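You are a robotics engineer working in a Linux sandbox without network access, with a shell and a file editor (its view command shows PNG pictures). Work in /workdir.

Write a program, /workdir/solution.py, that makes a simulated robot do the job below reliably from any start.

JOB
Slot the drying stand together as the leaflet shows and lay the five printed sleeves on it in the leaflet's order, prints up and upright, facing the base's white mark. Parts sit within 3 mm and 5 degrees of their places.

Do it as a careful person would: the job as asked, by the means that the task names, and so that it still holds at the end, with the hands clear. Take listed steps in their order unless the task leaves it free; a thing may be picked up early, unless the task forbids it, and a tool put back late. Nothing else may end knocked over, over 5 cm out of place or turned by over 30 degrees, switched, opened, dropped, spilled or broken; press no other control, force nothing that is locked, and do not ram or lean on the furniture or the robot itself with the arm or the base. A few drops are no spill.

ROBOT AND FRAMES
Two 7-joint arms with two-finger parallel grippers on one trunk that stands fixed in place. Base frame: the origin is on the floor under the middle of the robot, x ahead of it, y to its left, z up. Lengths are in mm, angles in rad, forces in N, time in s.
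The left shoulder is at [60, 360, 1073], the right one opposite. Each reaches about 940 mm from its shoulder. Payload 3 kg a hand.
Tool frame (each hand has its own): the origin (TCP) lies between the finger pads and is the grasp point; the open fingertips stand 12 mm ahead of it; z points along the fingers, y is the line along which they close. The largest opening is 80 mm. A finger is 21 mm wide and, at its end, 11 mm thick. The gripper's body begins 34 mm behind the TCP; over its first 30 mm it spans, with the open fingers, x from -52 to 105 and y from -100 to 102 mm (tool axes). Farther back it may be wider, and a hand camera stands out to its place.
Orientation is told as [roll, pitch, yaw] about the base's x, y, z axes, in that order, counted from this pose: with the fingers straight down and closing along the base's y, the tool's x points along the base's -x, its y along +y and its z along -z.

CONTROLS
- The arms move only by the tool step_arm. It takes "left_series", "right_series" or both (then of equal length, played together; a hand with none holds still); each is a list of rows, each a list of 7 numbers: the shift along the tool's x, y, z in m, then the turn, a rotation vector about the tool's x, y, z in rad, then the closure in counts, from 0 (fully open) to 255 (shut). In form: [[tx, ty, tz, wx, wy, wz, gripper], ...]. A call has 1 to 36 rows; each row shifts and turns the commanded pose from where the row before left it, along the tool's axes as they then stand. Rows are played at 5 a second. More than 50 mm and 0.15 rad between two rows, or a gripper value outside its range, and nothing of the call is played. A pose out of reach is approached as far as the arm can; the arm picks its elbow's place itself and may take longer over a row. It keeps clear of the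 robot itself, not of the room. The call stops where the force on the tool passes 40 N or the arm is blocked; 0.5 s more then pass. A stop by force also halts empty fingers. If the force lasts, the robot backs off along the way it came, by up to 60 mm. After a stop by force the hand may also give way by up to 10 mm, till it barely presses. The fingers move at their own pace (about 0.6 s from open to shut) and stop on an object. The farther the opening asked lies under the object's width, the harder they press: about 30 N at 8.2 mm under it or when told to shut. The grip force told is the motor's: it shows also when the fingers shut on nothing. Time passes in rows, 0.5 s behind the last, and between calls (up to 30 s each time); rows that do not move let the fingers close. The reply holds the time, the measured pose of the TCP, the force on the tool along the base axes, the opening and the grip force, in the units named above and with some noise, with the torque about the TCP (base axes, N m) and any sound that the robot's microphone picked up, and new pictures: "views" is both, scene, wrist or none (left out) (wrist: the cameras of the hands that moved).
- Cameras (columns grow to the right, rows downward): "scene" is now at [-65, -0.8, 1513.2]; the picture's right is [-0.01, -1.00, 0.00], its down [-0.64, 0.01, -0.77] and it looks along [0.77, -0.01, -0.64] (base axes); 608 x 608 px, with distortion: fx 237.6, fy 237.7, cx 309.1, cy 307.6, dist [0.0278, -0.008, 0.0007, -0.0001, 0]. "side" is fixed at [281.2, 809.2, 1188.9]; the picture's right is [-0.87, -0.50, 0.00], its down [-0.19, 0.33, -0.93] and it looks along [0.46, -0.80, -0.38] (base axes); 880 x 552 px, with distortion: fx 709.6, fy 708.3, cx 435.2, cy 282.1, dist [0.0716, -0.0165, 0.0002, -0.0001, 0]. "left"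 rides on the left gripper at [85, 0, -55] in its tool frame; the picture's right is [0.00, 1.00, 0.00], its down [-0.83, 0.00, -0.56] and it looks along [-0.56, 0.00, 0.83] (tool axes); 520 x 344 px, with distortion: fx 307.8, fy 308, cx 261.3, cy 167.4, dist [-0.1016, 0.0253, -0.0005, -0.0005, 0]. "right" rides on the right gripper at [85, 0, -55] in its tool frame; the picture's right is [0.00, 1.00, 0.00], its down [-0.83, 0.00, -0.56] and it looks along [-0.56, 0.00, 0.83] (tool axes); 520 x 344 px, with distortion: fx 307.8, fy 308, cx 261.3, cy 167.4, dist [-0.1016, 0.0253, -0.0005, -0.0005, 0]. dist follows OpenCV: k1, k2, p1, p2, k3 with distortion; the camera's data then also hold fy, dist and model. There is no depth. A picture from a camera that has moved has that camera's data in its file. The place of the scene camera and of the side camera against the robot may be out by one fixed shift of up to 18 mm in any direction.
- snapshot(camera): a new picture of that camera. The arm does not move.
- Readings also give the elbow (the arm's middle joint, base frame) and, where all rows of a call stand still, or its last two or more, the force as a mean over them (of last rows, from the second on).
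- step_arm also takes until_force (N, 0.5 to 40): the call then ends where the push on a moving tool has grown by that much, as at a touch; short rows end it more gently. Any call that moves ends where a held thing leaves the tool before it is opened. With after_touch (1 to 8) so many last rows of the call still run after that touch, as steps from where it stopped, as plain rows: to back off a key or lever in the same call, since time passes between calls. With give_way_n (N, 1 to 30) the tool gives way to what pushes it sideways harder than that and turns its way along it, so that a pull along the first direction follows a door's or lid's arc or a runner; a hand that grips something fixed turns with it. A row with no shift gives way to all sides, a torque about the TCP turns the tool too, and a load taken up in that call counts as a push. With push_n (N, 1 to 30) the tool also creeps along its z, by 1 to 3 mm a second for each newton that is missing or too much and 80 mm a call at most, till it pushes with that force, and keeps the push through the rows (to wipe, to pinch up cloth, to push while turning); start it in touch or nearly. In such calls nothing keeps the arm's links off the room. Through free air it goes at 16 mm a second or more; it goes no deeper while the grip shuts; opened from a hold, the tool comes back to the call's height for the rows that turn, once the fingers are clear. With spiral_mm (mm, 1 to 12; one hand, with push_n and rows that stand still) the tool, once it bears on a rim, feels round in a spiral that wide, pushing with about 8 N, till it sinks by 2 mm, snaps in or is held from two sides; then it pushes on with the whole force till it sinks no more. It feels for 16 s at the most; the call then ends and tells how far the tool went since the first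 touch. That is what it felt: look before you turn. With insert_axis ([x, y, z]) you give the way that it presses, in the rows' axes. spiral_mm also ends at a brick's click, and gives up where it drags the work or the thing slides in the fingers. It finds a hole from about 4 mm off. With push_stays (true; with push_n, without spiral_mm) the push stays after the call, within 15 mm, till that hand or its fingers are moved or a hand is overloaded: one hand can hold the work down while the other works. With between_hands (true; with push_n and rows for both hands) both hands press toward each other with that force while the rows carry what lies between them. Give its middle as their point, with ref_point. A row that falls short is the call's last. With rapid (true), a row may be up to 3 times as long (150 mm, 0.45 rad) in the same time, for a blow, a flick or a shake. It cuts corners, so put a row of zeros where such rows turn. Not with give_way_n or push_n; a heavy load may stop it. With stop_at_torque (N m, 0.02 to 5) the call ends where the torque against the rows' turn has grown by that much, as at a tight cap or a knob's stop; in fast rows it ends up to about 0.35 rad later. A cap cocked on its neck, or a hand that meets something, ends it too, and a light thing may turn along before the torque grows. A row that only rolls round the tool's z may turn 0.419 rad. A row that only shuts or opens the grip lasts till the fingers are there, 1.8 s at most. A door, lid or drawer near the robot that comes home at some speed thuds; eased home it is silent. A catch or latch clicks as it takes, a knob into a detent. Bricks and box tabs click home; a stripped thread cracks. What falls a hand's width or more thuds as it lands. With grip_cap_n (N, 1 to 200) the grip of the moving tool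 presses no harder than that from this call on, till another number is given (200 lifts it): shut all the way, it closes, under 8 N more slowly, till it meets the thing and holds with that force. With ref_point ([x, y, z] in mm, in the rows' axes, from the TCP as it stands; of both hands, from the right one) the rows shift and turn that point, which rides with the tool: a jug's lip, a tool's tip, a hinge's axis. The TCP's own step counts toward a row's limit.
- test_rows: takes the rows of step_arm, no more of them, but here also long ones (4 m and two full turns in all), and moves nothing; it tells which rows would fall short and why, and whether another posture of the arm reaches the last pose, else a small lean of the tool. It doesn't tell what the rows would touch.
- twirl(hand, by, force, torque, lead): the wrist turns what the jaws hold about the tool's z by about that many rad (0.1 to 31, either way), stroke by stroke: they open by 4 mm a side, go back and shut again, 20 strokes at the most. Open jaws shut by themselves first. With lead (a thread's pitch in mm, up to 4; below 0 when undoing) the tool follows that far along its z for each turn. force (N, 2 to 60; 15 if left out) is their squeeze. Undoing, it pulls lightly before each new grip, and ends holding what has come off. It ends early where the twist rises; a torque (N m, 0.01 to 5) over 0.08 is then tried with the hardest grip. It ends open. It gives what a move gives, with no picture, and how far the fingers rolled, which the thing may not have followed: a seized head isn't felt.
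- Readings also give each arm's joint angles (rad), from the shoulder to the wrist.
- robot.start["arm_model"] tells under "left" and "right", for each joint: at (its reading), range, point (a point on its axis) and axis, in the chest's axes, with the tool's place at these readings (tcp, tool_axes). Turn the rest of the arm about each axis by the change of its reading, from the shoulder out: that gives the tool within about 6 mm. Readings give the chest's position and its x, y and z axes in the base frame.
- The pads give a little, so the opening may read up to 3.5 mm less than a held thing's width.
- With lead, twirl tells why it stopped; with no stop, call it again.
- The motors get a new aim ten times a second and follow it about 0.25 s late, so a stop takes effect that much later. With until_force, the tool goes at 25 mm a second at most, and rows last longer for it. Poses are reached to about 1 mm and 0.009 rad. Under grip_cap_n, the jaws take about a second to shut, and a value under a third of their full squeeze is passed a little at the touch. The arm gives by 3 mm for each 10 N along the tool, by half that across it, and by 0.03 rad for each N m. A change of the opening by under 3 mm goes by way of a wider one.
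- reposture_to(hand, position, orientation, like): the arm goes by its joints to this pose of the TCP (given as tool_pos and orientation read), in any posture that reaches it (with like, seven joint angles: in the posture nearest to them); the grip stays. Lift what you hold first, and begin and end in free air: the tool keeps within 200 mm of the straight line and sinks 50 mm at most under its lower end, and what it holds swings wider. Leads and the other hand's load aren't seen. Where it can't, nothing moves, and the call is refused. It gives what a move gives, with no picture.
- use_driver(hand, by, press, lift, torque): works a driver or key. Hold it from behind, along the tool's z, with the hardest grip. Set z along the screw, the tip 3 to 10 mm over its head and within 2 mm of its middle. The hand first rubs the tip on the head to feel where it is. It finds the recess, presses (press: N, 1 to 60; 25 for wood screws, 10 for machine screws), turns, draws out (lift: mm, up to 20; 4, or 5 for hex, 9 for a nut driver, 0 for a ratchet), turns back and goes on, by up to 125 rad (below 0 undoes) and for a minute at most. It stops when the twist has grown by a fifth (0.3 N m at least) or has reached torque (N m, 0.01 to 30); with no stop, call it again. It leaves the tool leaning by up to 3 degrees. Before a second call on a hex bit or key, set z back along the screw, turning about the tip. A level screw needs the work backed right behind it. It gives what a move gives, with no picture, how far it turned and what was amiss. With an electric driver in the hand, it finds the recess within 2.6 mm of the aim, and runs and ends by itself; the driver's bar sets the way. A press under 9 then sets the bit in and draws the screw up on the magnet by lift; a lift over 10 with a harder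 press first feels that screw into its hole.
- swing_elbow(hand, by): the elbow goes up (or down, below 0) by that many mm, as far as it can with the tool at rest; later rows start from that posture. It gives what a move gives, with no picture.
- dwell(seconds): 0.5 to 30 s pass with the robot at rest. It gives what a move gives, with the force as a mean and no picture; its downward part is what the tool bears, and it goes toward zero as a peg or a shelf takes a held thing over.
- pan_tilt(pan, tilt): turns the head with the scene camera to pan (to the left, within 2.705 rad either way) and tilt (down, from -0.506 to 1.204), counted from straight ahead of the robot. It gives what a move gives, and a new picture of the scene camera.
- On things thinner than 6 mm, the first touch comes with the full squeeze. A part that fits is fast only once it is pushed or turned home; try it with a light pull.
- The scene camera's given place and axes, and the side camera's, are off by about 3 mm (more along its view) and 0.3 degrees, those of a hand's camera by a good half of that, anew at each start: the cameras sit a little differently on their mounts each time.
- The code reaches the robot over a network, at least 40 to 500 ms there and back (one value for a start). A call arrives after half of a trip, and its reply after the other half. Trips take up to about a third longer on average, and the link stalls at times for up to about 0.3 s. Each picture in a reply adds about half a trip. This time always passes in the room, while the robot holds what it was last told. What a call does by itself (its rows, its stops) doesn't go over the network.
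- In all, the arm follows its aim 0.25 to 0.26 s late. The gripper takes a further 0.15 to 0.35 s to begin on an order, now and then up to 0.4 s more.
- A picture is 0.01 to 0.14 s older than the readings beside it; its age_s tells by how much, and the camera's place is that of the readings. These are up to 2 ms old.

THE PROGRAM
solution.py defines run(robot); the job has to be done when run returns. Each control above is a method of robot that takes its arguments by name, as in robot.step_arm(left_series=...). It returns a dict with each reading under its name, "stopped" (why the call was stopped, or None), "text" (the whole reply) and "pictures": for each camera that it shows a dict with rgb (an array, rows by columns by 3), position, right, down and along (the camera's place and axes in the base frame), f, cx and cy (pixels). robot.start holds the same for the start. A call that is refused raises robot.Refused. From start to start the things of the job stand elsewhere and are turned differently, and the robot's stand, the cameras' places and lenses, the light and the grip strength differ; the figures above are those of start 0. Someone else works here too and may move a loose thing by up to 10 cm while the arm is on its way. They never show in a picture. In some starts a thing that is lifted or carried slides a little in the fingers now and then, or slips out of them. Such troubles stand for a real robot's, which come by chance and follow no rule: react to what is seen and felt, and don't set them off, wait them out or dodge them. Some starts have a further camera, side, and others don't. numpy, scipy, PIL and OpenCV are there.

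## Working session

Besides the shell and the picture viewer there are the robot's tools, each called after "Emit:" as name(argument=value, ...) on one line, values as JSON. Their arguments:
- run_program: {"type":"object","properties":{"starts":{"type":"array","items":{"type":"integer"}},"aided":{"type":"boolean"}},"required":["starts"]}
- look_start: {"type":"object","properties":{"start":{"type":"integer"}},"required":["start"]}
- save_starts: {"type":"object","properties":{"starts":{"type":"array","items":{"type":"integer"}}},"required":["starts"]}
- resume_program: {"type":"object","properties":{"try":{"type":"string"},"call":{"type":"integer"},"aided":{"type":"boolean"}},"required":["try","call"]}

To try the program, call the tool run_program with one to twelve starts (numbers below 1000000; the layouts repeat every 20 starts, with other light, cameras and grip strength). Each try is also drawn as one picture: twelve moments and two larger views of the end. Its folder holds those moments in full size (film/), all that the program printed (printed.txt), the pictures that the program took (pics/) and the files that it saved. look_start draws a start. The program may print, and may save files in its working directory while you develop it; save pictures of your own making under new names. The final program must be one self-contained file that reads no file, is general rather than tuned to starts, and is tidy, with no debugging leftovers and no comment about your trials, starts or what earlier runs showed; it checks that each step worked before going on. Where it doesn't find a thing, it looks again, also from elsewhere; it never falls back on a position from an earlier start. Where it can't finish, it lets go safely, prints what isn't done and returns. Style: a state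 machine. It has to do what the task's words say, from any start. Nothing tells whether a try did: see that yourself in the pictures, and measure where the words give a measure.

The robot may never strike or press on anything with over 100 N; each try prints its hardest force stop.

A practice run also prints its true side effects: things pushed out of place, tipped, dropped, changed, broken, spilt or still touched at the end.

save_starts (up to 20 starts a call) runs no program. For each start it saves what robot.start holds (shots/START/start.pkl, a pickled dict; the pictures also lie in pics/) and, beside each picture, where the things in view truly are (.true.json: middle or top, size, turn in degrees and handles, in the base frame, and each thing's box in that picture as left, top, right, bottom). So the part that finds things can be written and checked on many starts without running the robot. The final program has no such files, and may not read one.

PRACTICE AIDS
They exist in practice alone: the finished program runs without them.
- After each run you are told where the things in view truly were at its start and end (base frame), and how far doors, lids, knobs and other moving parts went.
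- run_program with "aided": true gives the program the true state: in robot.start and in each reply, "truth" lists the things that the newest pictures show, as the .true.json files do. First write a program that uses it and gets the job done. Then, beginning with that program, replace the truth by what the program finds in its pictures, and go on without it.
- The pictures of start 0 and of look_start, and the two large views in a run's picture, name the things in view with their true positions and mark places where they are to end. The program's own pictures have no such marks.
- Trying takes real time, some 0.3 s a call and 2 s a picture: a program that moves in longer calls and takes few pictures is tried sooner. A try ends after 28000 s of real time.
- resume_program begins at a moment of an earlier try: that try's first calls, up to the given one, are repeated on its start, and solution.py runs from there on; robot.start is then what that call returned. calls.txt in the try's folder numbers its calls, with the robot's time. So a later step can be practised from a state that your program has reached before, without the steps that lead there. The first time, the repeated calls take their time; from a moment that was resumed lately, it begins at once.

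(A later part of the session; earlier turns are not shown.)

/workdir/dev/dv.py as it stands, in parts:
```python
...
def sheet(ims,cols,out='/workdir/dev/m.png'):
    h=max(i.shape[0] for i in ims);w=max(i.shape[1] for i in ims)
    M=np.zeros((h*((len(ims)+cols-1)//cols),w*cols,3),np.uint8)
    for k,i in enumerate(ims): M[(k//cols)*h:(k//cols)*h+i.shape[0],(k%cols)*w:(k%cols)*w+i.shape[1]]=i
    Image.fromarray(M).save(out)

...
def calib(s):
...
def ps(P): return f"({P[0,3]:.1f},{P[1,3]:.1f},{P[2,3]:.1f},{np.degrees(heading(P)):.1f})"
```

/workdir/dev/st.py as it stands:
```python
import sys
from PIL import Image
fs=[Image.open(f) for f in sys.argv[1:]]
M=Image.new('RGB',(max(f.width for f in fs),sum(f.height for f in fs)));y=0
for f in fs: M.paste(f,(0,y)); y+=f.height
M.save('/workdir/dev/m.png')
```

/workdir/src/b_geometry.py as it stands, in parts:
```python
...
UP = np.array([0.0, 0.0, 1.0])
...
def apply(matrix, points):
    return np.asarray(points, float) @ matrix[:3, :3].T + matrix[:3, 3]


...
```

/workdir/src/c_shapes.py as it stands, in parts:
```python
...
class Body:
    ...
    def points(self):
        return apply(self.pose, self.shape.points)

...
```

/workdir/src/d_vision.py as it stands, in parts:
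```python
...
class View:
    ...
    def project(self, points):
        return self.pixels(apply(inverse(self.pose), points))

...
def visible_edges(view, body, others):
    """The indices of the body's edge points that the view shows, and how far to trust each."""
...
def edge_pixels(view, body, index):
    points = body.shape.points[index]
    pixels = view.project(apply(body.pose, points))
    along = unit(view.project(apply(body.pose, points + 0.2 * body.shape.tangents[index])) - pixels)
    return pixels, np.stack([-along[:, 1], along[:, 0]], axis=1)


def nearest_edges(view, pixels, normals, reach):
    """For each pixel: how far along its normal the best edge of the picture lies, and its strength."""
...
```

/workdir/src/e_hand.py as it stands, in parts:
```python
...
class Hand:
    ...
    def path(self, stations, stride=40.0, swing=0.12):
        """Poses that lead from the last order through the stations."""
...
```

View /workdir/dev/m.png

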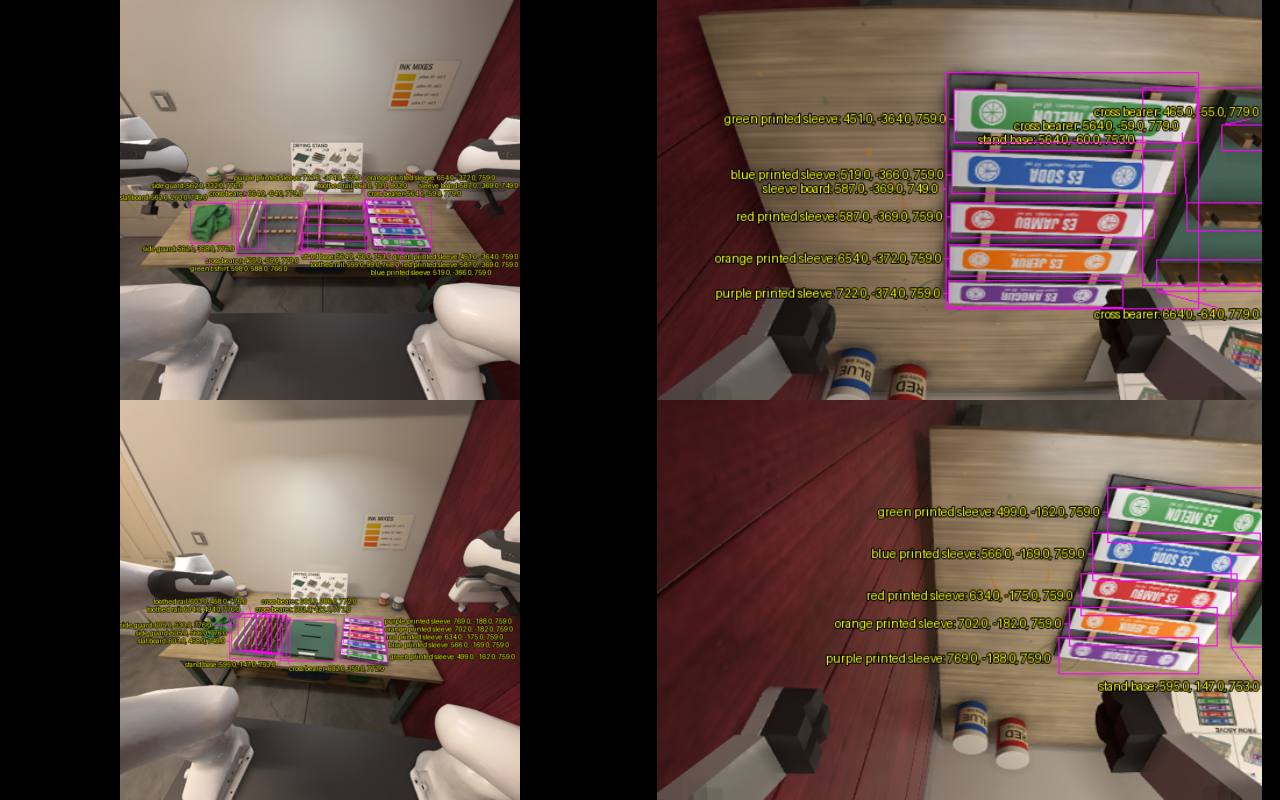

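```bash
cd /workdir && python3 - <<'EOF'
import re,glob
for f in sorted(glob.glob('runs/011_*/log.txt')):
    out=[]
    for l in open(f):
        m=re.match(r'\s+held (\w+) moved \[(\S+) (\S+) (\S+)\|(\S+) (\S+) (\S+)\] (\S+)',l)
        if m:
            v=list(map(float,m.groups()[1:]))
            if max(abs(v[0]),abs(v[2]))>1.6 or max(map(abs,v[3:6]))>1.2 or v[6]<.6: out.append(f"{m[1]}{v}")
    print(f[5:16],' '.join(out))
EOF
grep -n -B12 -A3 "met something beside the guard" runs/011_start23/log.txt | cut -c1-200;  grep -m1 -B16 -A3 "orange does not go in" runs/011_start23/log.txt | cut -c1-220; grep -m1 -B14 "green does not go in" runs/011_start38/log.txt | cut -c1-220
```

```text
011_start21 bearer[0.57, -0.07, -3.29, 0.1, -0.3, -0.01, 0.72]
011_start22 blue[0.55, 0.82, -0.09, 1.39, 0.16, -0.03, 0.94]
011_start23 bearer[-0.41, -0.27, -15.12, -0.06, -0.04, -0.04, 0.84] guard[-0.19, 0.06, -4.38, 0.43, -0.54, 0.02, 0.93] purple[0.52, 1.4, -0.02, -1.77, 0.43, -0.03, 0.95] orange[-0.42, 0.06, 0.36, 0.39, -1.46, 0.02, 0.79] orange[-0.61, 0.4, -0.01, -1.37, -0.27, -0.05, 0.78] orange[-2.17, -0.29, 0.01, -4.56, -2.52, -0.12, 0.72] orange[3.52, 1.92, -5.22, 2.56, -4.04, 0.18, 0.93]
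011_start24 
011_start25 bearer[-1.29, -0.15, -18.15, 0.37, 0.13, 0.06, 0.73] guard[-0.01, 0.31, -2.82, -0.02, 0.06, -0.07, 0.93] guard[0.53, 0.21, -4.56, -0.21, -0.33, -0.01, 0.86] red[-0.37, 1.17, 0.09, -1.88, 0.61, -0.17, 0.95] purple[0.5, 0.86, -1.92, 0.11, 0.58, 0.05, 0.88] green[0.53, 0.35, -3.21, 0.71, 1.16, 0.07, 0.9]
011_start26 
011_start27 purple[1.88, 0.65, 0.48, -0.71, 0.35, 0.02, 0.92]
011_start28 
011_start29 green[-0.54, 0.62, 0.58, 1.36, 0.06, -0.08, 0.94]
011_start30 
011_start31 orange[1.8, -0.19, -0.03, -0.31, 0.27, 0.05, 0.92]
011_start38 bearer[0.07, 0.04, -4.13, 0.93, 0.19, 0.07, 0.88] rail[1.36, -0.31, -4.08, 0.62, -1.7, -0.04, 0.77] red[-0.43, -0.05, -2.24, 0.45, 2.14, 0.02, 0.81] green[12.41, 0.27, -6.87, 0.0, 1.4, -0.01, 0.76] green[-1.7, 0.07, -0.52, -1.14, 3.99, -0.05, 0.76] green[-2.54, 0.13, -1.42, -1.14, 4.16, -0.15, 0.76] green[-1.8, -0.29, -0.98, -2.48, 4.07, 0.15, 0.78] green[12.15, 0.02, -1.43, -2.46, 4.15, 0.46, 0.77] green[18.17, 0.24, -4.59, -0.6, 2.13, 0.4, 0.57]
279-   check rail [-0.16 -0.22 0.54|0.13 -0.50 -0.05] 0.85
280-CHOOSE rail call=168 t=317.3 wall=516
281-FIND guard call=168 t=317.3 wall=516
282-     #169 right n=10 to [ 400. -480. 1050.] err [-1.5 -0.7  1.6] [ 0.17 -0.11 -0.06] F[-0.3  0.6 -0.5] open 79.9 g0.0    
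283-   plan guard left grip [ 0.  0. 46.] [[-1.0, 0.0, -0.0], [0.0, 0.0, -1.0]] slack [229, 188] gaps [2.2, 7.5]
284-PICK guard call=170 t=320.2 wall=521
285-     #171 left n=14 to [621.2 331.5 854.4] err [ 2.8  1.7 -0.4] [ 0.09  0.19 -0.39] F[-0.3 -0.7  0.4] open 15.0 g0.0    
286-     #172 left n=1 to [624.  333.2 854. ] err [ 0.2 -0.8 -0.4] [ 0.  0. -0.] F[ 0.3 -0.1  0.8] open 15.0 g0.1    
287-   pick guard (621.4,331.8,748.4|-0.4,0.4) 1.0
288-     #173 left n=3 to [621.4 331.4 820.4] err [ 1.  -1.7  2.2] [-0.11 -0.26  0.12] F[ 0.4 -0.4  0.3] open 15.0 g0.0    
289-     #174 left n=1 to [621.4 331.4 820.4] err [-0.2 -0.  -0.1] [-0.1   0.14  0.12] F[-0.2 -0.9  0. ] open 15.0 g0.1    
290-     #175 left n=9 to [621.4 331.4 794.4] err [-0.4  2.2  5.5] [-0.1   0.25  0.12] F[-0.7 -0.3  0.3] open 14.9 g0.0 {'until_force': 6} stopped in row 9 (left hand): the force on the tool changed b
291:   SETBACK the fingers have met something beside the guard
292-RECOVER guard call=175 t=329.9 wall=531
293-     #176 left n=3 to [621.  333.6 799.9] err [-0.1 -0.   0. ] [-0.  0.  0.] F[ 0.1 -0.7  0.1] open 21.2 g0.1    
294-     #177 left n=5 to [621.  333.6 849.9] err [-0.9  0.1 -0.5] [ 0.  0. -0.] F[ 0.9  0.9 -0.9] open 21.2 g0.0    
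     #353 right n=1 to [503.  -40.6 880.1] err [ 0.2 -0.6  0. ] [ 0.   -0.   -0.11] F[-0.6 -0.7 -0.5] open 43.4 g10.2    
   best_fit orange [('(503.3,-48.4,875.8|-90.5,21.1)', 0.77), ('(512.5,-36.5,854.3|-89.6,25.4)', 0.33), ('(512.6,-26.8,854.4|-89.8,25.0)', 0.34), ('(503.3,-48.3,875.9|-90.5,21.1)', 0.77), ('(503.5,-20.9,875.9|-90.6,21.1)
   held orange moved [-0.94 -0.31 0.92|-0.75 -0.10 -0.10] 0.77 [[0.95, 110.76], [0.65, 102.0]]
   truth held orange printed sleeve [506.0, -50.0, 874.0] -90.0 22 mine [502.8 -48.3 877.2] (503.3,-48.4,875.8|-90.5,21.1)
   stand (599.2,-49.6,767.2|-90.1,0.0) 0.64 2022
SEAT orange call=353 t=621.3 wall=1002
     NEW 354 orange printed sleeve [503.0, -51.0, 845.0] -90.0 23
     #354 right n=6 to [501.9 -42.3 853. ] err [-1.3  0.1 -1.9] [-0.08 -0.05 -0.37] F[-0.5  0.2  1. ] open 43.4 g9.9 {'until_force': 5}   
     #355 right n=1 to [501.9 -42.3 852. ] err [-1.2 -0.2 -0.8] [-0.08 -0.05  0.2 ] F[-0.8 -0.8 -0.6] open 43.4 g10.2    
     #356 right n=1 to [501.9 -42.3 852. ] err [-0.1 -0.3 -1. ] [-0.08 -0.05  0.08] F[ 0.1 -0.2 -0.3] open 43.4 g10.4    
     #357 right n=1 to [501.9 -42.3 852. ] err [-0.3  0.   0.8] [ 0.32 -0.05 -0.2 ] F[-0.3 -0.1 -0.3] open 43.4 g10.4    
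     #358 right n=1 to [501.9 -42.3 852. ] err [-0.  -0.3  0.1] [ 0.27 -0.05 -0.2 ] F[ 0.4  0.4 -1. ] open 43.4 g10.7    
   over [0.26 9.35 23.22|0.05 0.17 -0.29]
     NEW 359 orange printed sleeve [506.0, -52.0, 826.0] -90.0 23
     #359 right n=9 to [501.9 -42.3 827.3] err [ 1.  -0.7  4.8] [ 0.26 -0.05 -0.32] F[-0.2  0.   0. ] open 43.4 g10.8 {'until_force': 4} stopped in row 9 (right hand): the force on the tool changed by as much as was aske
   down [0.65 2.77 4.30|0.05 0.13 -0.39]
   SETBACK the orange does not go in
RECOVER orange call=359 t=630.1 wall=1019
     #360 left n=3 to [ 343.   108.9 1029.5] err [-0.4  0.1  0.6] [-0.23 -0.01 -0.01] F[-0.9 -0.6 -0.1] open 79.9 g0.0    
     #361 left n=5 to [ 343.   108.9 1079.5] err [-1.4  1.6  1.5] [-0.23 -0.01 -0.01] F[-0.3 -0.9  0.3] open 79.9 g0.0    
   best_fit green [('(619.1,58.2,873.3|87.9,26.5)', 0.48), ('(617.9,69.8,868.8|88.6,22.0)', 0.76), ('(618.1,79.6,868.6|88.6,22.0)', 0.7), ('(615.0,60.4,877.9|88.3,25.6)', 0.71), ('(618.8,60.5,876.4|88.2,25.3)', 0.61)]
   held green moved [12.41 0.27 -6.87|0.00 1.40 -0.01] 0.76 [[0.73, 154.62], [0.86, 140.0]]
   truth held green printed sleeve [618.0, 58.0, 870.0] 89.0 22 mine [618.5  69.8 870.2] (617.9,69.8,868.8|88.6,22.0)
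   stand (572.3,59.7,766.8|88.2,0.0) 0.76 2347
SEAT green call=308 t=688.3 wall=1036
     NEW 309 green printed sleeve [619.0, 46.0, 849.0] 88.0 22
     #309 right n=5 to [622.4  39.3 858.6] err [ 0.4  0.4 -0.6] [ 0.03  0.05 -0.11] F[ 0.2  0.1 -0.5] open 43.2 g17.2 {'until_force': 5}   
     #310 right n=1 to [622.4  39.3 857.6] err [ 0.2  0.1 -1.1] [ 0.03  0.05 -0.11] F[0.5 0.2 0.3] open 43.2 g17.1    
     #311 right n=1 to [622.4  39.3 857.6] err [0.4 0.3 0.3] [-0.03 -0.    0.4 ] F[ 0.2  0.4 -0.7] open 43.2 g16.8    
     #312 right n=1 to [622.4  39.3 857.6] err [ 0.2  0.4 -0. ] [-0.03 -0.   -0.11] F[ 0.3  0.5 -0.2] open 43.2 g17.0    
   over [0.44 9.18 23.21|-0.00 -0.02 -0.11]
     NEW 313 green printed sleeve [619.0, 45.0, 832.0] 89.0 21
     #313 right n=9 to [622.4  39.3 832.9] err [ 0.3 -0.8  7.8] [-0.31  0.01 -0.11] F[-0.2  0.7  0.2] open 43.2 g16.9 {'until_force': 4} stopped in row 9 (right hand): the force on the tool changed by as much as was aske
   down [-0.81 2.69 7.50|0.00 0.25 -0.22]
   SETBACK the green does not go in
```

```bash
cd /workdir && python3 dev/st.py runs/011_start23/d0353_align.jpg runs/011_start38/d0308_align.jpg; grep -E "^(ALIGN|PICK) (orange|green)|held (orange|green)|truth held (orange|green)|pick (orange|green)|plan (orange|green)" runs/011_start23/log.txt | cut -c1-200 | head -14; grep -E "held green|pick green|plan green" runs/011_start38/log.txt | cut -c1-200 | head -6
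```

```text
   plan green right grip [-7.   0.   4.5] [[1.0, -0.0, -0.0], [-0.0, 0.0, -1.0]] slack [106, 203] gaps [30.0, 10.9]
PICK green call=315 t=560.9 wall=903
   pick green (478.2,-389.2,758.1|-86.5,0.2) 1.0
ALIGN green call=324 t=579.4 wall=932
   held green moved [-0.73 -0.16 0.63|-0.93 0.88 -0.14] 0.95 [[1.0, 112.85], [1.0, 103.0]]
   truth held green printed sleeve [551.0, -51.0, 873.0] -91.0 22 mine [551.  -49.7 873.8] (551.5,-49.7,872.4|-90.2,21.1)
   plan orange right grip [-7.   0.   4.5] [[1.0, -0.0, -0.0], [-0.0, 0.0, -1.0]] slack [163, 166] gaps [30.0, 12.0]
PICK orange call=339 t=598.9 wall=969
   pick orange (681.7,-377.8,758.4|-86.5,0.1) 1.0
ALIGN orange call=351 t=619.5 wall=997
   held orange moved [-0.94 -0.31 0.92|-0.75 -0.10 -0.10] 0.77 [[0.95, 110.76], [0.65, 102.0]]
   truth held orange printed sleeve [506.0, -50.0, 874.0] -90.0 22 mine [502.8 -48.3 877.2] (503.3,-48.4,875.8|-90.5,21.1)
ALIGN orange call=366 t=641.4 wall=1041
   held orange moved [-0.42 0.06 0.36|0.39 -1.46 0.02] 0.79 [[0.86, 110.8], [0.79, 103.0]]
   plan green right grip [-7.   0.   4.5] [[-1.0, 0.0, -0.0], [0.0, 0.0, -1.0]] slack [31, 33] gaps [30.0, 10.4]
   pick green (486.8,-281.8,757.9|-89.5,0.5) 1.0
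   held green moved [12.41 0.27 -6.87|0.00 1.40 -0.01] 0.76 [[0.73, 154.62], [0.86, 140.0]]
   truth held green printed sleeve [618.0, 58.0, 870.0] 89.0 22 mine [618.5  69.8 870.2] (617.9,69.8,868.8|88.6,22.0)
   held green moved [-1.70 0.07 -0.52|-1.14 3.99 -0.05] 0.76 [[0.73, 155.1], [0.84, 149.0]]
   truth held green printed sleeve [618.0, 46.0, 876.0] 90.0 21 mine [618.6  57.3 875.2] (618.1,57.2,873.8|89.9,20.9)
```

View /workdir/dev/m.png

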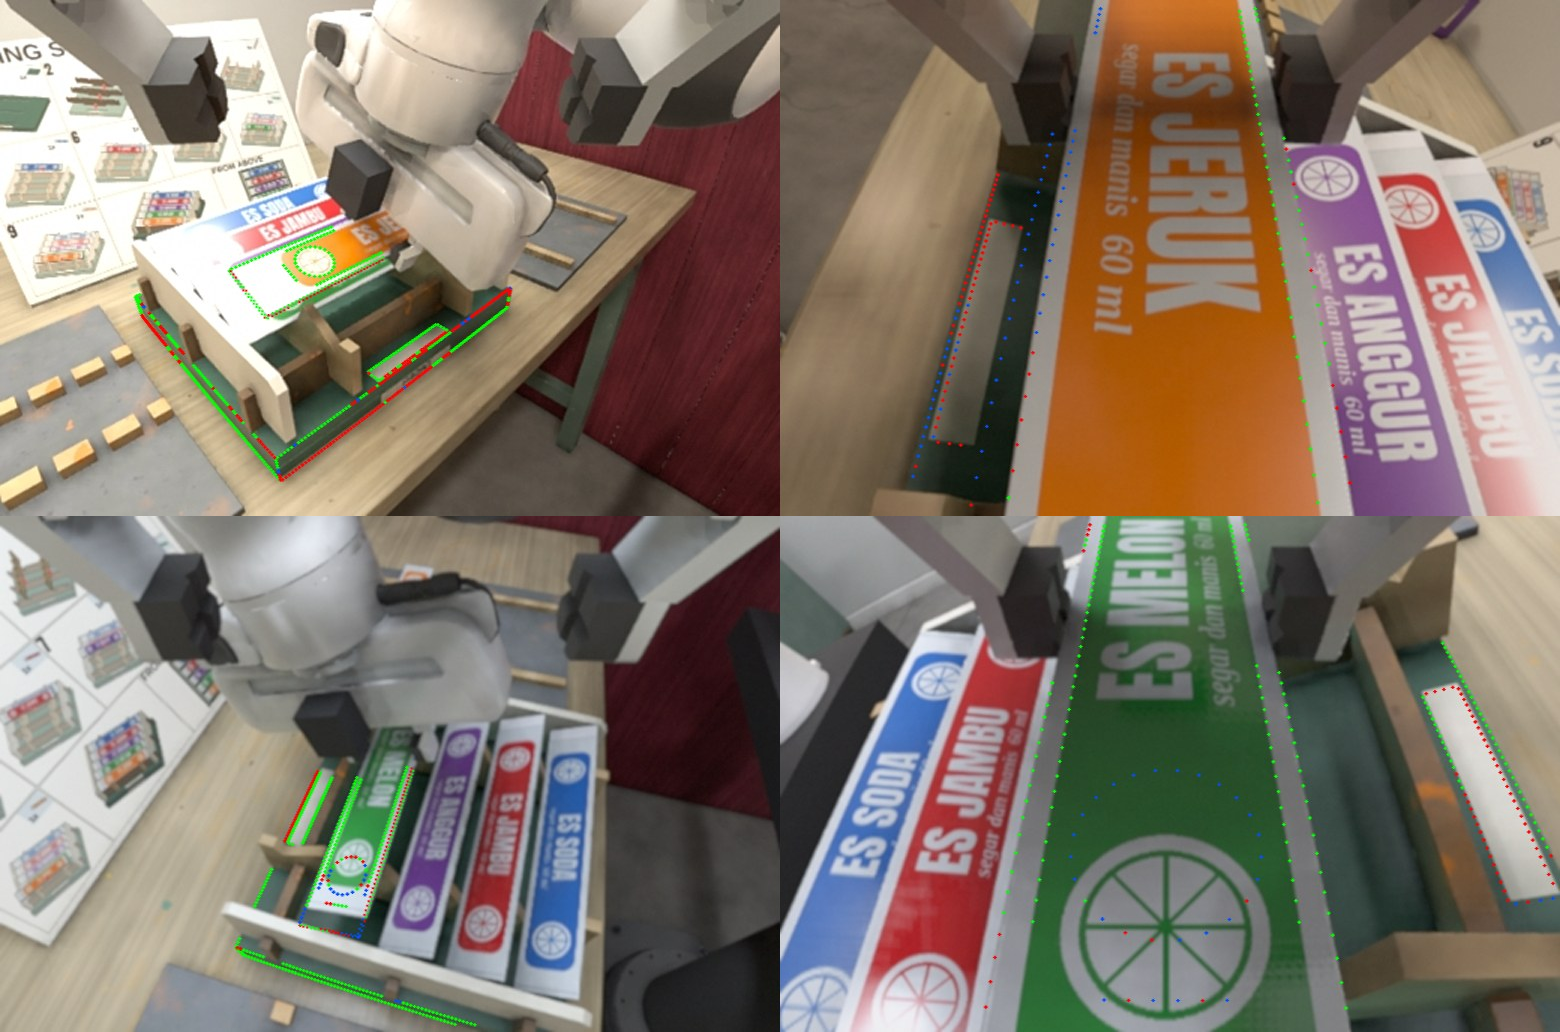

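```bash
cd /workdir && grep -E "calibrated|   stand |   check |spiral \[" runs/011_start23/log.txt | cut -c1-150 | sed 's/   //' | head -44; for s in 21 25 28; do echo == $s; grep -E "hints|inspect " runs/011_start$s/log.txt | cut -c1-420 | head -4; done
```

```text
calibrated left 6 (598.3,-50.5,767.2|-91.1,0.0) [ 2.25   0.661 -2.849 -0.001 -0.004  0.002] [0.98, 0.99, 1.0, 1.0, 0.95, 0.93]
calibrated right 6 (598.3,-50.4,767.2|-90.6,0.0) [ 1.374  1.22  -1.206 -0.001  0.002 -0.006] [0.94, 0.95, 0.97, 1.0, 0.99, 0.93]
stand (598.2,-50.5,767.2|-90.7,0.0) 0.91 730
spiral [0.53 1.26 -2.47|-2.35 0.37 0.14]
stand (597.6,-49.3,767.2|-90.5,0.0) 0.89 769
check bearer [-0.88 -0.66 -0.62|-0.14 0.46 -0.29] 0.92
stand (597.4,-49.1,767.2|-90.4,0.0) 0.75 1085
spiral [0.45 -1.02 -0.67|-0.88 -0.22 -0.36]
stand (597.8,-49.1,767.2|-90.6,0.0) 0.83 1312
check bearer [-0.19 -0.67 -0.61|-1.15 0.46 -0.19] 0.92
stand (598.0,-48.5,767.2|-90.5,0.0) 0.76 1050
stand (598.1,-48.5,767.2|-90.6,0.0) 0.79 1355
check bearer [-0.85 -0.28 -0.61|-0.79 0.59 -0.18] 0.88
stand (597.9,-49.1,767.2|-90.4,0.0) 0.82 1433
stand (598.0,-48.8,767.2|-90.5,0.0) 0.83 1493
check rail [0.20 0.87 -0.17|0.39 -0.44 -0.18] 0.86
stand (597.6,-48.9,767.2|-90.6,0.0) 0.74 1727
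stand (597.4,-49.5,767.2|-90.6,0.0) 0.75 2094
check rail [-0.16 -0.22 0.54|0.13 -0.50 -0.05] 0.85
stand (598.1,-49.7,767.2|-90.4,0.0) 0.75 1568
stand (598.2,-49.8,767.2|-90.5,0.0) 0.78 1785
check guard [0.50 1.24 -0.40|1.25 -0.49 -0.29] 0.95
stand (598.2,-49.3,767.2|-90.9,0.0) 0.72 1085
spiral [-0.83 -0.29 0.38|-0.16 -0.02 0.20]
stand (598.1,-49.1,767.2|-90.7,0.0) 0.74 1816
check guard [-1.03 -0.03 -0.10|0.13 -0.51 -0.10] 0.98
stand (598.1,-49.6,767.2|-90.5,0.0) 0.84 1467
stand (597.9,-49.8,767.2|-90.6,0.0) 0.85 1663
check blue [0.94 0.10 0.44|0.34 0.36 0.09] 0.99
stand (598.2,-50.0,767.2|-90.6,0.0) 0.77 1521
stand (598.2,-50.0,767.2|-90.5,0.0) 0.83 2154
check red [1.37 -0.04 0.56|0.61 0.15 0.09] 0.97
stand (598.2,-50.2,767.2|-90.4,0.0) 0.81 1553
stand (598.2,-50.1,767.2|-90.4,0.0) 0.83 2449
check purple [1.68 -0.27 0.21|0.46 0.34 -0.16] 0.87
stand (598.3,-50.0,767.2|-90.5,0.0) 0.75 1878
stand (598.8,-49.4,767.2|-90.3,0.0) 0.78 2910
check green [0.58 -0.31 0.48|0.36 0.22 -0.09] 0.86
stand (599.2,-49.6,767.2|-90.1,0.0) 0.64 2022
stand (599.1,-49.7,767.2|-90.1,0.0) 0.7 1976
stand (599.2,-50.0,767.2|-90.2,0.0) 0.74 2177
stand (599.0,-49.7,767.2|-90.3,0.0) 0.77 2150
stand (599.1,-49.9,767.2|-90.3,0.0) 0.76 2330
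stand (599.1,-49.6,767.2|-90.3,0.0) 0.77 3122
== 21
   hints bearer [[471.0, 474.0, 775.0], [222.0, 285.0, 775.0], [222.0, -285.0, 775.0], [303.0, 24.0, 775.0], [585.0, -255.0, 775.0]]
   inspect [('guard', '(462.2,432.1,748.4|0.1,0.2)', 0.9), ('guard', '(462.2,468.0,748.1|0.1,0.1)', 0.91), ('rail', '(462.7,395.6,748.3|0.0,0.3)', 0.85), ('rail', '(462.7,359.6,748.5|0.1,0.3)', 0.87), ('bearer', '(462.6,323.3,747.7|0.1,0.6)', 0.89), ('bearer', '(462.7,287.1,747.5|0.2,0.7)', 0.83)]
   hints bearer [[471.0, 474.0, 775.0], [222.0, 264.0, 775.0], [300.0, 30.0, 775.0], [222.0, -279.0, 775.0], [585.0, -255.0, 775.0]]
   inspect [('guard', '(462.0,432.1,748.4|0.0,0.1)', 0.9), ('guard', '(461.9,468.1,748.1|0.1,0.2)', 0.91), ('rail', '(462.5,395.7,748.4|0.0,0.2)', 0.86), ('rail', '(462.5,359.8,748.3|0.0,0.2)', 0.85)]
== 25
   hints bearer [[465.0, 482.0, 776.0], [222.0, 278.0, 776.0], [327.0, 86.0, 776.0], [357.0, -232.0, 776.0], [219.0, -127.0, 776.0], [219.0, -346.0, 776.0], [459.0, 293.0, 776.0], [549.0, -214.0, 776.0]]
   inspect [('guard', '(461.8,482.0,748.1|0.1,0.3)', 0.85), ('guard', '(461.8,518.6,748.0|0.1,0.4)', 0.91), ('rail', '(462.3,445.9,748.3|0.1,0.3)', 0.88), ('rail', '(462.3,410.0,748.3|0.1,0.1)', 0.85), ('bearer', '(462.2,373.8,747.8|0.1,0.3)', 0.87), ('bearer', '(462.3,337.7,747.7|0.1,0.3)', 0.91), ('guard', '(473.9,301.7,747.8|0.1,1.5)', 0.42)]
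   hints bearer [[469.0, 479.0, 776.0], [223.0, 263.0, 776.0], [328.0, 116.0, 776.0], [220.0, -127.0, 776.0], [358.0, -232.0, 776.0], [550.0, -214.0, 776.0], [220.0, -334.0, 776.0]]
   inspect [('guard', '(461.9,481.8,748.4|0.1,0.2)', 0.87), ('guard', '(461.9,518.3,748.2|0.1,0.4)', 0.91), ('rail', '(462.3,445.9,748.5|0.1,0.1)', 0.87), ('rail', '(462.5,409.7,748.5|0.1,0.4)', 0.85), ('guard', '(474.0,302.2,749.0|-0.3,1.7)', 0.41)]
== 28
   hints bearer [[579.0, 382.0, 776.0], [372.0, 250.0, 776.0], [408.0, -338.0, 776.0], [315.0, 7.0, 776.0], [564.0, 157.0, 776.0], [315.0, -170.0, 776.0]]
   inspect [('guard', '(561.9,367.5,748.3|0.2,0.4)', 0.92), ('guard', '(561.9,332.0,748.4|0.2,0.1)', 0.92), ('rail', '(562.5,295.4,748.8|0.1,0.5)', 0.91), ('rail', '(562.5,259.6,748.8|0.1,0.3)', 0.92), ('bearer', '(562.5,223.2,748.2|0.3,0.7)', 0.91), ('bearer', '(562.6,186.8,748.2|0.3,0.9)', 0.91)]
   hints bearer [[579.0, 343.0, 776.0], [372.0, 247.0, 776.0], [408.0, -338.0, 776.0], [315.0, 10.0, 776.0], [315.0, -167.0, 776.0]]
   inspect [('guard', '(562.0,331.7,748.3|0.2,0.2)', 0.89), ('guard', '(561.8,367.7,748.2|0.2,0.2)', 0.93), ('rail', '(562.4,295.6,748.7|0.1,0.3)', 0.91), ('rail', '(562.5,259.6,748.6|0.1,0.3)', 0.88), ('bearer', '(562.6,151.4,748.3|0.2,0.6)', 0.93)]
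```

```bash
cd /workdir && ls runs/011_start21/*inspect* | head -3; python3 dev/st.py $(ls runs/011_start21/*inspect* | head -1)
```

```text
runs/011_start21/d0038_inspect.jpg
runs/011_start21/d0093_inspect.jpg
runs/011_start21/d0099_inspect.jpg
```

View /workdir/dev/m.png

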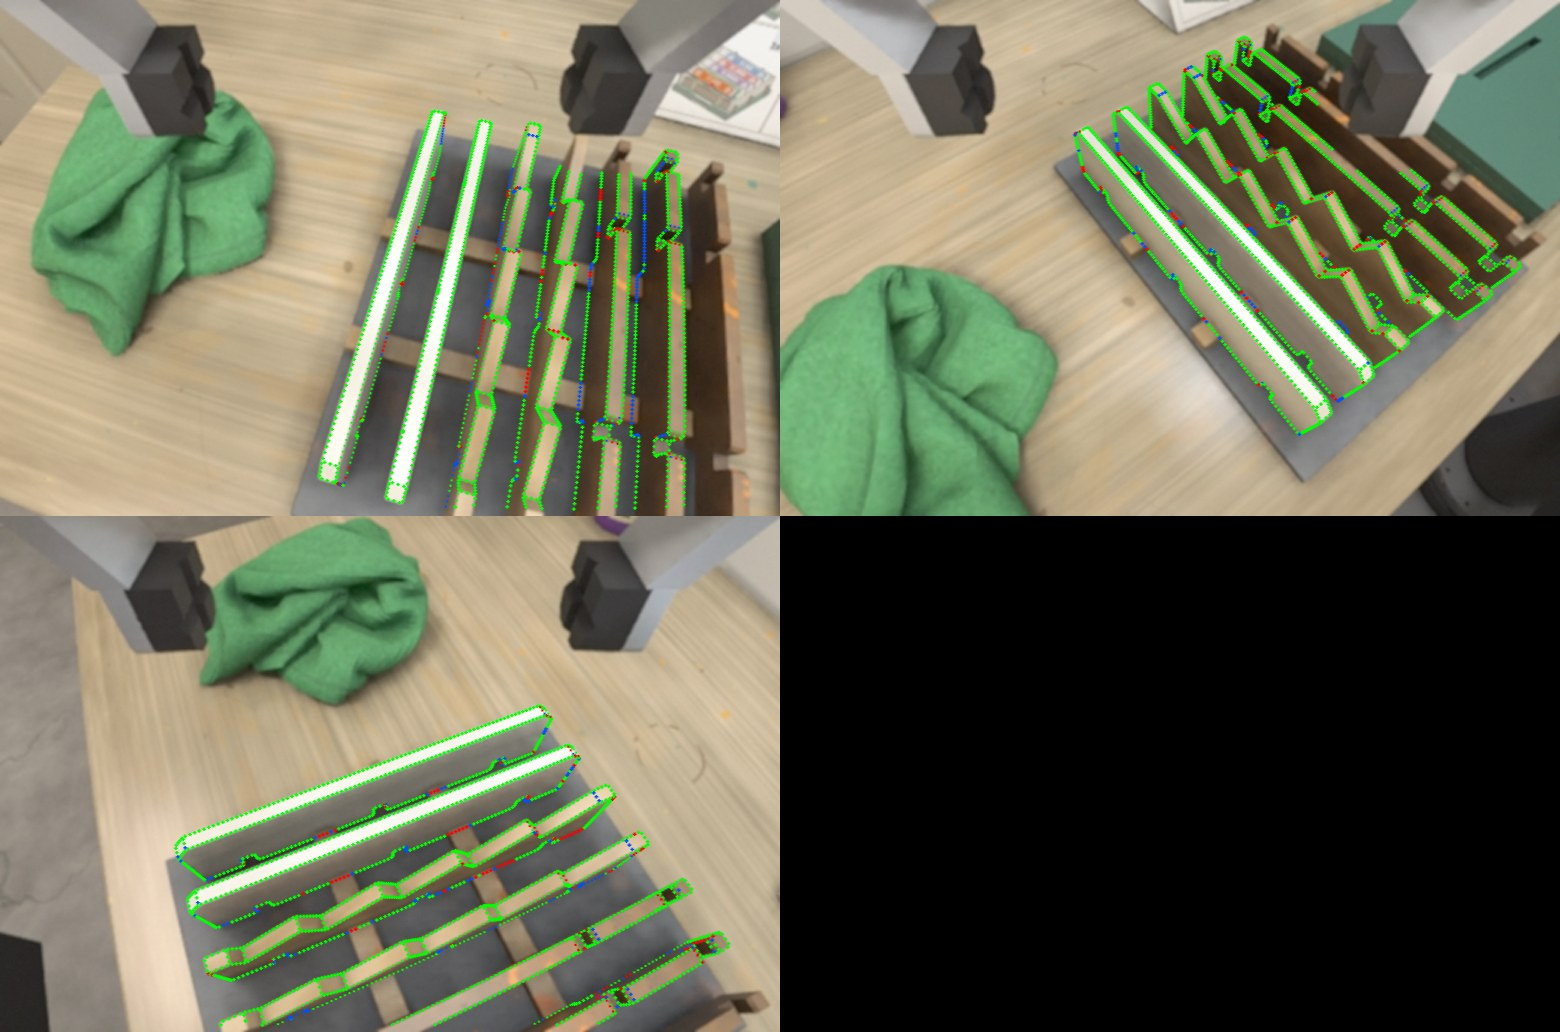

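```bash
cd /workdir && for s in 21 22 23 24 25 26 27 28 29 31 38; do grep -h calibrated runs/011_start$s/log.txt | sed -E 's/   calibrated //; s/\] \[.*/]/' | tr '\n' ' ' ; echo "| spirals $(grep -c '^   spiral' runs/011_start$s/log.txt) | stand $(grep '^   stand' runs/011_start$s/log.txt | awk '{s+=$3;n++} END{printf "%.2f", s/n}')"; done; ls runs/011_start23/pics | sed -n 9,36p | grep png | tr '\n' ' '; cat runs/011_start23/pics/007_left.json; ls runs/011_start23 | grep -v jpg
```

```text
left 6 (458.8,39.0,767.0|-91.1,0.0) [ 0.054  0.127  1.1    0.003 -0.     0.001] right 6 (458.9,39.5,766.4|-91.1,0.0) [ 0.134 -0.361  1.124 -0.004  0.002 -0.001] | spirals 0 | stand 0.76
left 6 (502.8,104.8,767.0|-89.9,0.0) [ 0.455 -0.241 -2.18   0.003  0.002  0.001] right 6 (502.8,105.3,767.1|-89.7,0.0) [-1.485  1.518  2.215  0.002  0.    -0.005] | spirals 4 | stand 0.82
left 6 (598.3,-50.5,767.2|-91.1,0.0) [ 2.25   0.661 -2.849 -0.001 -0.004  0.002] right 6 (598.3,-50.4,767.2|-90.6,0.0) [ 1.374  1.22  -1.206 -0.001  0.002 -0.006] | spirals 3 | stand 0.78
left 6 (671.3,103.7,766.9|-87.5,0.0) [ 1.758 -0.33  -1.359 -0.002  0.005 -0.   ] right 4 (671.3,103.7,767.1|-87.6,0.0) [-1.786  1.495 -0.582 -0.001  0.001  0.   ] | spirals 1 | stand 0.83
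left 6 (486.5,113.0,767.1|-89.6,0.0) [ 1.449 -0.407 -1.307 -0.002  0.001 -0.002] right 6 (486.5,113.1,766.7|-89.5,0.0) [ 0.572 -0.33  -1.158 -0.    -0.001 -0.   ] | spirals 1 | stand 0.84
left 6 (687.5,-1.2,767.3|-92.5,0.0) [ 0.064 -0.732 -1.899 -0.001 -0.001  0.003] right 6 (687.5,-1.2,767.0|-92.2,0.0) [ 0.375  0.143 -2.079 -0.001  0.003 -0.001] | spirals 0 | stand 0.83
left 6 (589.3,-63.2,767.5|-91.1,0.0) [ 2.036  1.009 -0.668  0.001 -0.002  0.001] right 6 (589.4,-63.0,766.8|-90.8,0.0) [ 0.467 -0.505 -0.147 -0.002  0.002 -0.008] | spirals 2 | stand 0.79
left 6 (564.2,-59.7,767.4|-92.5,0.0) [ 0.269  1.154  0.192 -0.002  0.002 -0.002] right 6 (564.3,-59.4,767.1|-92.6,0.0) [-1.799  1.291 -0.064  0.     0.    -0.002] | spirals 0 | stand 0.85
left 6 (497.5,-45.8,766.6|-86.0,0.0) [-1.689 -0.981 -1.222  0.     0.001 -0.002] right 6 (497.7,-45.5,767.3|-85.9,0.0) [-0.813 -1.377 -1.072  0.001  0.001  0.002] | spirals 1 | stand 0.83
left 6 (564.6,95.8,767.0|-86.3,0.0) [-0.144 -1.76  -1.397  0.     0.001 -0.004] right 6 (564.9,96.3,766.9|-86.3,0.0) [ 0.498  2.207 -1.228  0.     0.001  0.001] | spirals 1 | stand 0.84
left 6 (574.0,59.8,767.4|88.0,0.0) [ 0.411  1.441 -1.828  0.001  0.001  0.   ] right 6 (574.0,60.1,766.8|88.2,0.0) [-0.547  1.89   1.683 -0.    -0.    -0.002] | spirals 4 | stand 0.76
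003_scene.png 006_left.png 008_left.png 011_left.png 013_left.png 016_left.png 019_left.png 023_right.png 026_right.png 028_right.png 031_right.png 033_right.png 036_right.png 038_right.png calls.txt
film
film.png
log.txt
pics
printed.txt
solution.pycat: runs/011_start23/pics/007_left.json: No such file or directory
```

```bash
cd /workdir && cat > /tmp/r.py <<'EOF'
import sys; sys.path.insert(0,'dev')
from dv import *
from collections import defaultdict
ims=[]
for s in (2,7,13,18):
    V,base,T=calib(s); res=defaultdict(list)
    for v in V['base']:
        idx,tr=visible_edges(v,base,[]); px,n=edge_pixels(v,base,idx); off,st=nearest_edges(v,px,n,3)
        P=base.shape.points[idx]; N=base.shape.normals[idx]
        for e in set(base.shape.edge[idx]):
            m=(base.shape.edge[idx]==e)&(st>v.faint*1.5)&(tr>.5)
            if m.sum()<6: continue
            t=base.shape.tangents[idx][m][0]; h=np.cross(t,UP) if abs(t[2])<.5 else np.array([1.,0,0]); h=np.abs(h)*np.sign(np.abs(h)@P[m].mean(0)+1e-6)
            d=lambda w:np.mean(np.sum((v.project(apply(base.pose,P[m]+w))-px[m])*n[m],1))
            res[(e,tuple(P[m].mean(0).round(-0)*0+base.shape.points[base.shape.edge==e].mean(0).round(1)))].append((np.median(off[m]),d(h),d(UP)))
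    print('start',s,ps(base.pose),len(V['base']))
    for (e,c),r in sorted(res.items()):
        r=np.array(r)
        if len(r)>=2 and e<12:
            print('  ',np.array(c),len(r),'out/up LS',np.linalg.lstsq(r[:,1:],r[:,0],rcond=None)[0].round(2),'each(as out)',(r[:,0]/r[:,1]).round(1))
im=np.array(Image.open('runs/011_start23/pics/008_left.png')); im2=np.array(Image.open('runs/011_start26/pics/'+sorted(f for f in os.listdir('runs/011_start26/pics') if f.endswith('right.png'))[2]))
sheet([cv2.resize((255*(i[::-1,::-1,:3]/255)**.6).astype(np.uint8),None,fx=2.6,fy=2.6,interpolation=cv2.INTER_CUBIC)[250:] for i in (im,im2)],1)
EOF
python3 /tmp/r.py
```

```text
start 2 (502.9,105.1,767.2,-89.8) 14
   [  -0. -135.    0.] 14 out/up LS [-0.01 -0.02] each(as out) [-0.1  0.1 -0.1 -0.1 -0.1 -0.1  0.  -0.  -0.1  0.2 -0.5 -0.1  0.   0.1]
   [  0. 135.   0.] 14 out/up LS [ 0.17 -0.21] each(as out) [-0.1 -0.2 -0.2  0.4 -0.   0.   0.   0.2 -0.2 -0.   0.3 -0.1  0.  -0.1]
   [148.   0.   0.] 13 out/up LS [-0.07  0.04] each(as out) [ 0.1  0.3  0.1  0.1 -0.7 -0.2  0.  -0.4  0.1 -0.2 -0.1 -0.  -0.2]
   [-148.    0.    0.] 13 out/up LS [0.01 0.07] each(as out) [-0.1 -0.   0.1 -0.1 -0.1  0.   0.5 -0.   0.  -0.1 -0.2  0.4  0.2]
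start 7 (589.3,-63.0,766.9,-91.0) 14
   [  -0. -135.    0.] 14 out/up LS [ 0.02 -0.24] each(as out) [ 0.1  0.1 -0.1 -0.  -0.2 -0.5 -0.   0.2  0.1 -0.1 -0.2 -0.1  0.  -0.1]
   [ -0. 135.   0.] 14 out/up LS [0.   0.04] each(as out) [ 0.2 -0.2  0.   0.1  0.   0.1  0.1 -0.5  0.1  0.3  0.1  0.  -0.1 -0. ]
   [148.   0.   0.] 14 out/up LS [-0.09 -0.02] each(as out) [ 0.3  0.1  0.2 -0.3 -0.1 -0.6  0.  -0.3  0.1 -0.3 -0.3  0.1 -0.3 -0. ]
   [-148.    0.    0.] 13 out/up LS [-0.16  0.2 ] each(as out) [-0.1 -0.  -0.1 -0.1 -0.2 -0.1 -0.  -0.1  0.2  0.2  0.2 -0.   0.1]
start 13 (556.1,-6.3,767.0,-86.2) 14
   [  -0. -135.    0.] 14 out/up LS [-0.03  0.06] each(as out) [-0.1 -0.1  0.1 -0.2  0.1 -0.1 -0.   0.1 -0.1  0.1 -0.2 -0.1 -0.1 -0.1]
   [  0. 135.   0.] 14 out/up LS [ 0.13 -0.14] each(as out) [ 0.2 -0.5  0.1  0.  -0.1  0.2 -0.3  0.1 -0.3  0.1  0.1  0.  -0.1  0.3]
   [148.   0.   0.] 13 out/up LS [-0.07 -0.04] each(as out) [ 0.  -0.  -0.   0.  -0.9 -0.1 -0.1  0.  -0.2 -0.2 -0.1 -0.1  0.1]
   [-148.    0.    0.] 14 out/up LS [-0.02 -0.01] each(as out) [ 0.  -0.1  0.1 -0.2 -0.1 -0.2 -0.2  0.1 -0.2  0.1  0.   0.1 -0.5  0.1]
start 18 (574.1,59.9,767.0,88.1) 14
   [   0. -135.    0.] 14 out/up LS [-0.05  0.03] each(as out) [-0.2 -0.6  0.2  0.1 -0.2  0.   0.1 -0.6 -0.  -0.1 -0.   0.1 -0.1  0.2]
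   [ -0. 135.   0.] 14 out/up LS [-0.  -0.1] each(as out) [-0.2 -0.   0.  -0.1 -0.2 -0.1  0.1  0.1  0.   0.1 -0.1 -0.2 -0.2 -0.1]
   [148.   0.   0.] 14 out/up LS [-0.07  0.13] each(as out) [-0.4  0.2 -0.2 -0.2 -0.  -0.  -0.3 -0.   0.5  0.2  0.2  0.  -0.   0.3]
   [-148.    0.    0.] 13 out/up LS [-0.05  0.  ] each(as out) [ 0.2  0.   0.4  0.2 -1.4 -0.2  0.1 -0.2  0.2 -0.  -0.1 -0.2 -0.4]
```

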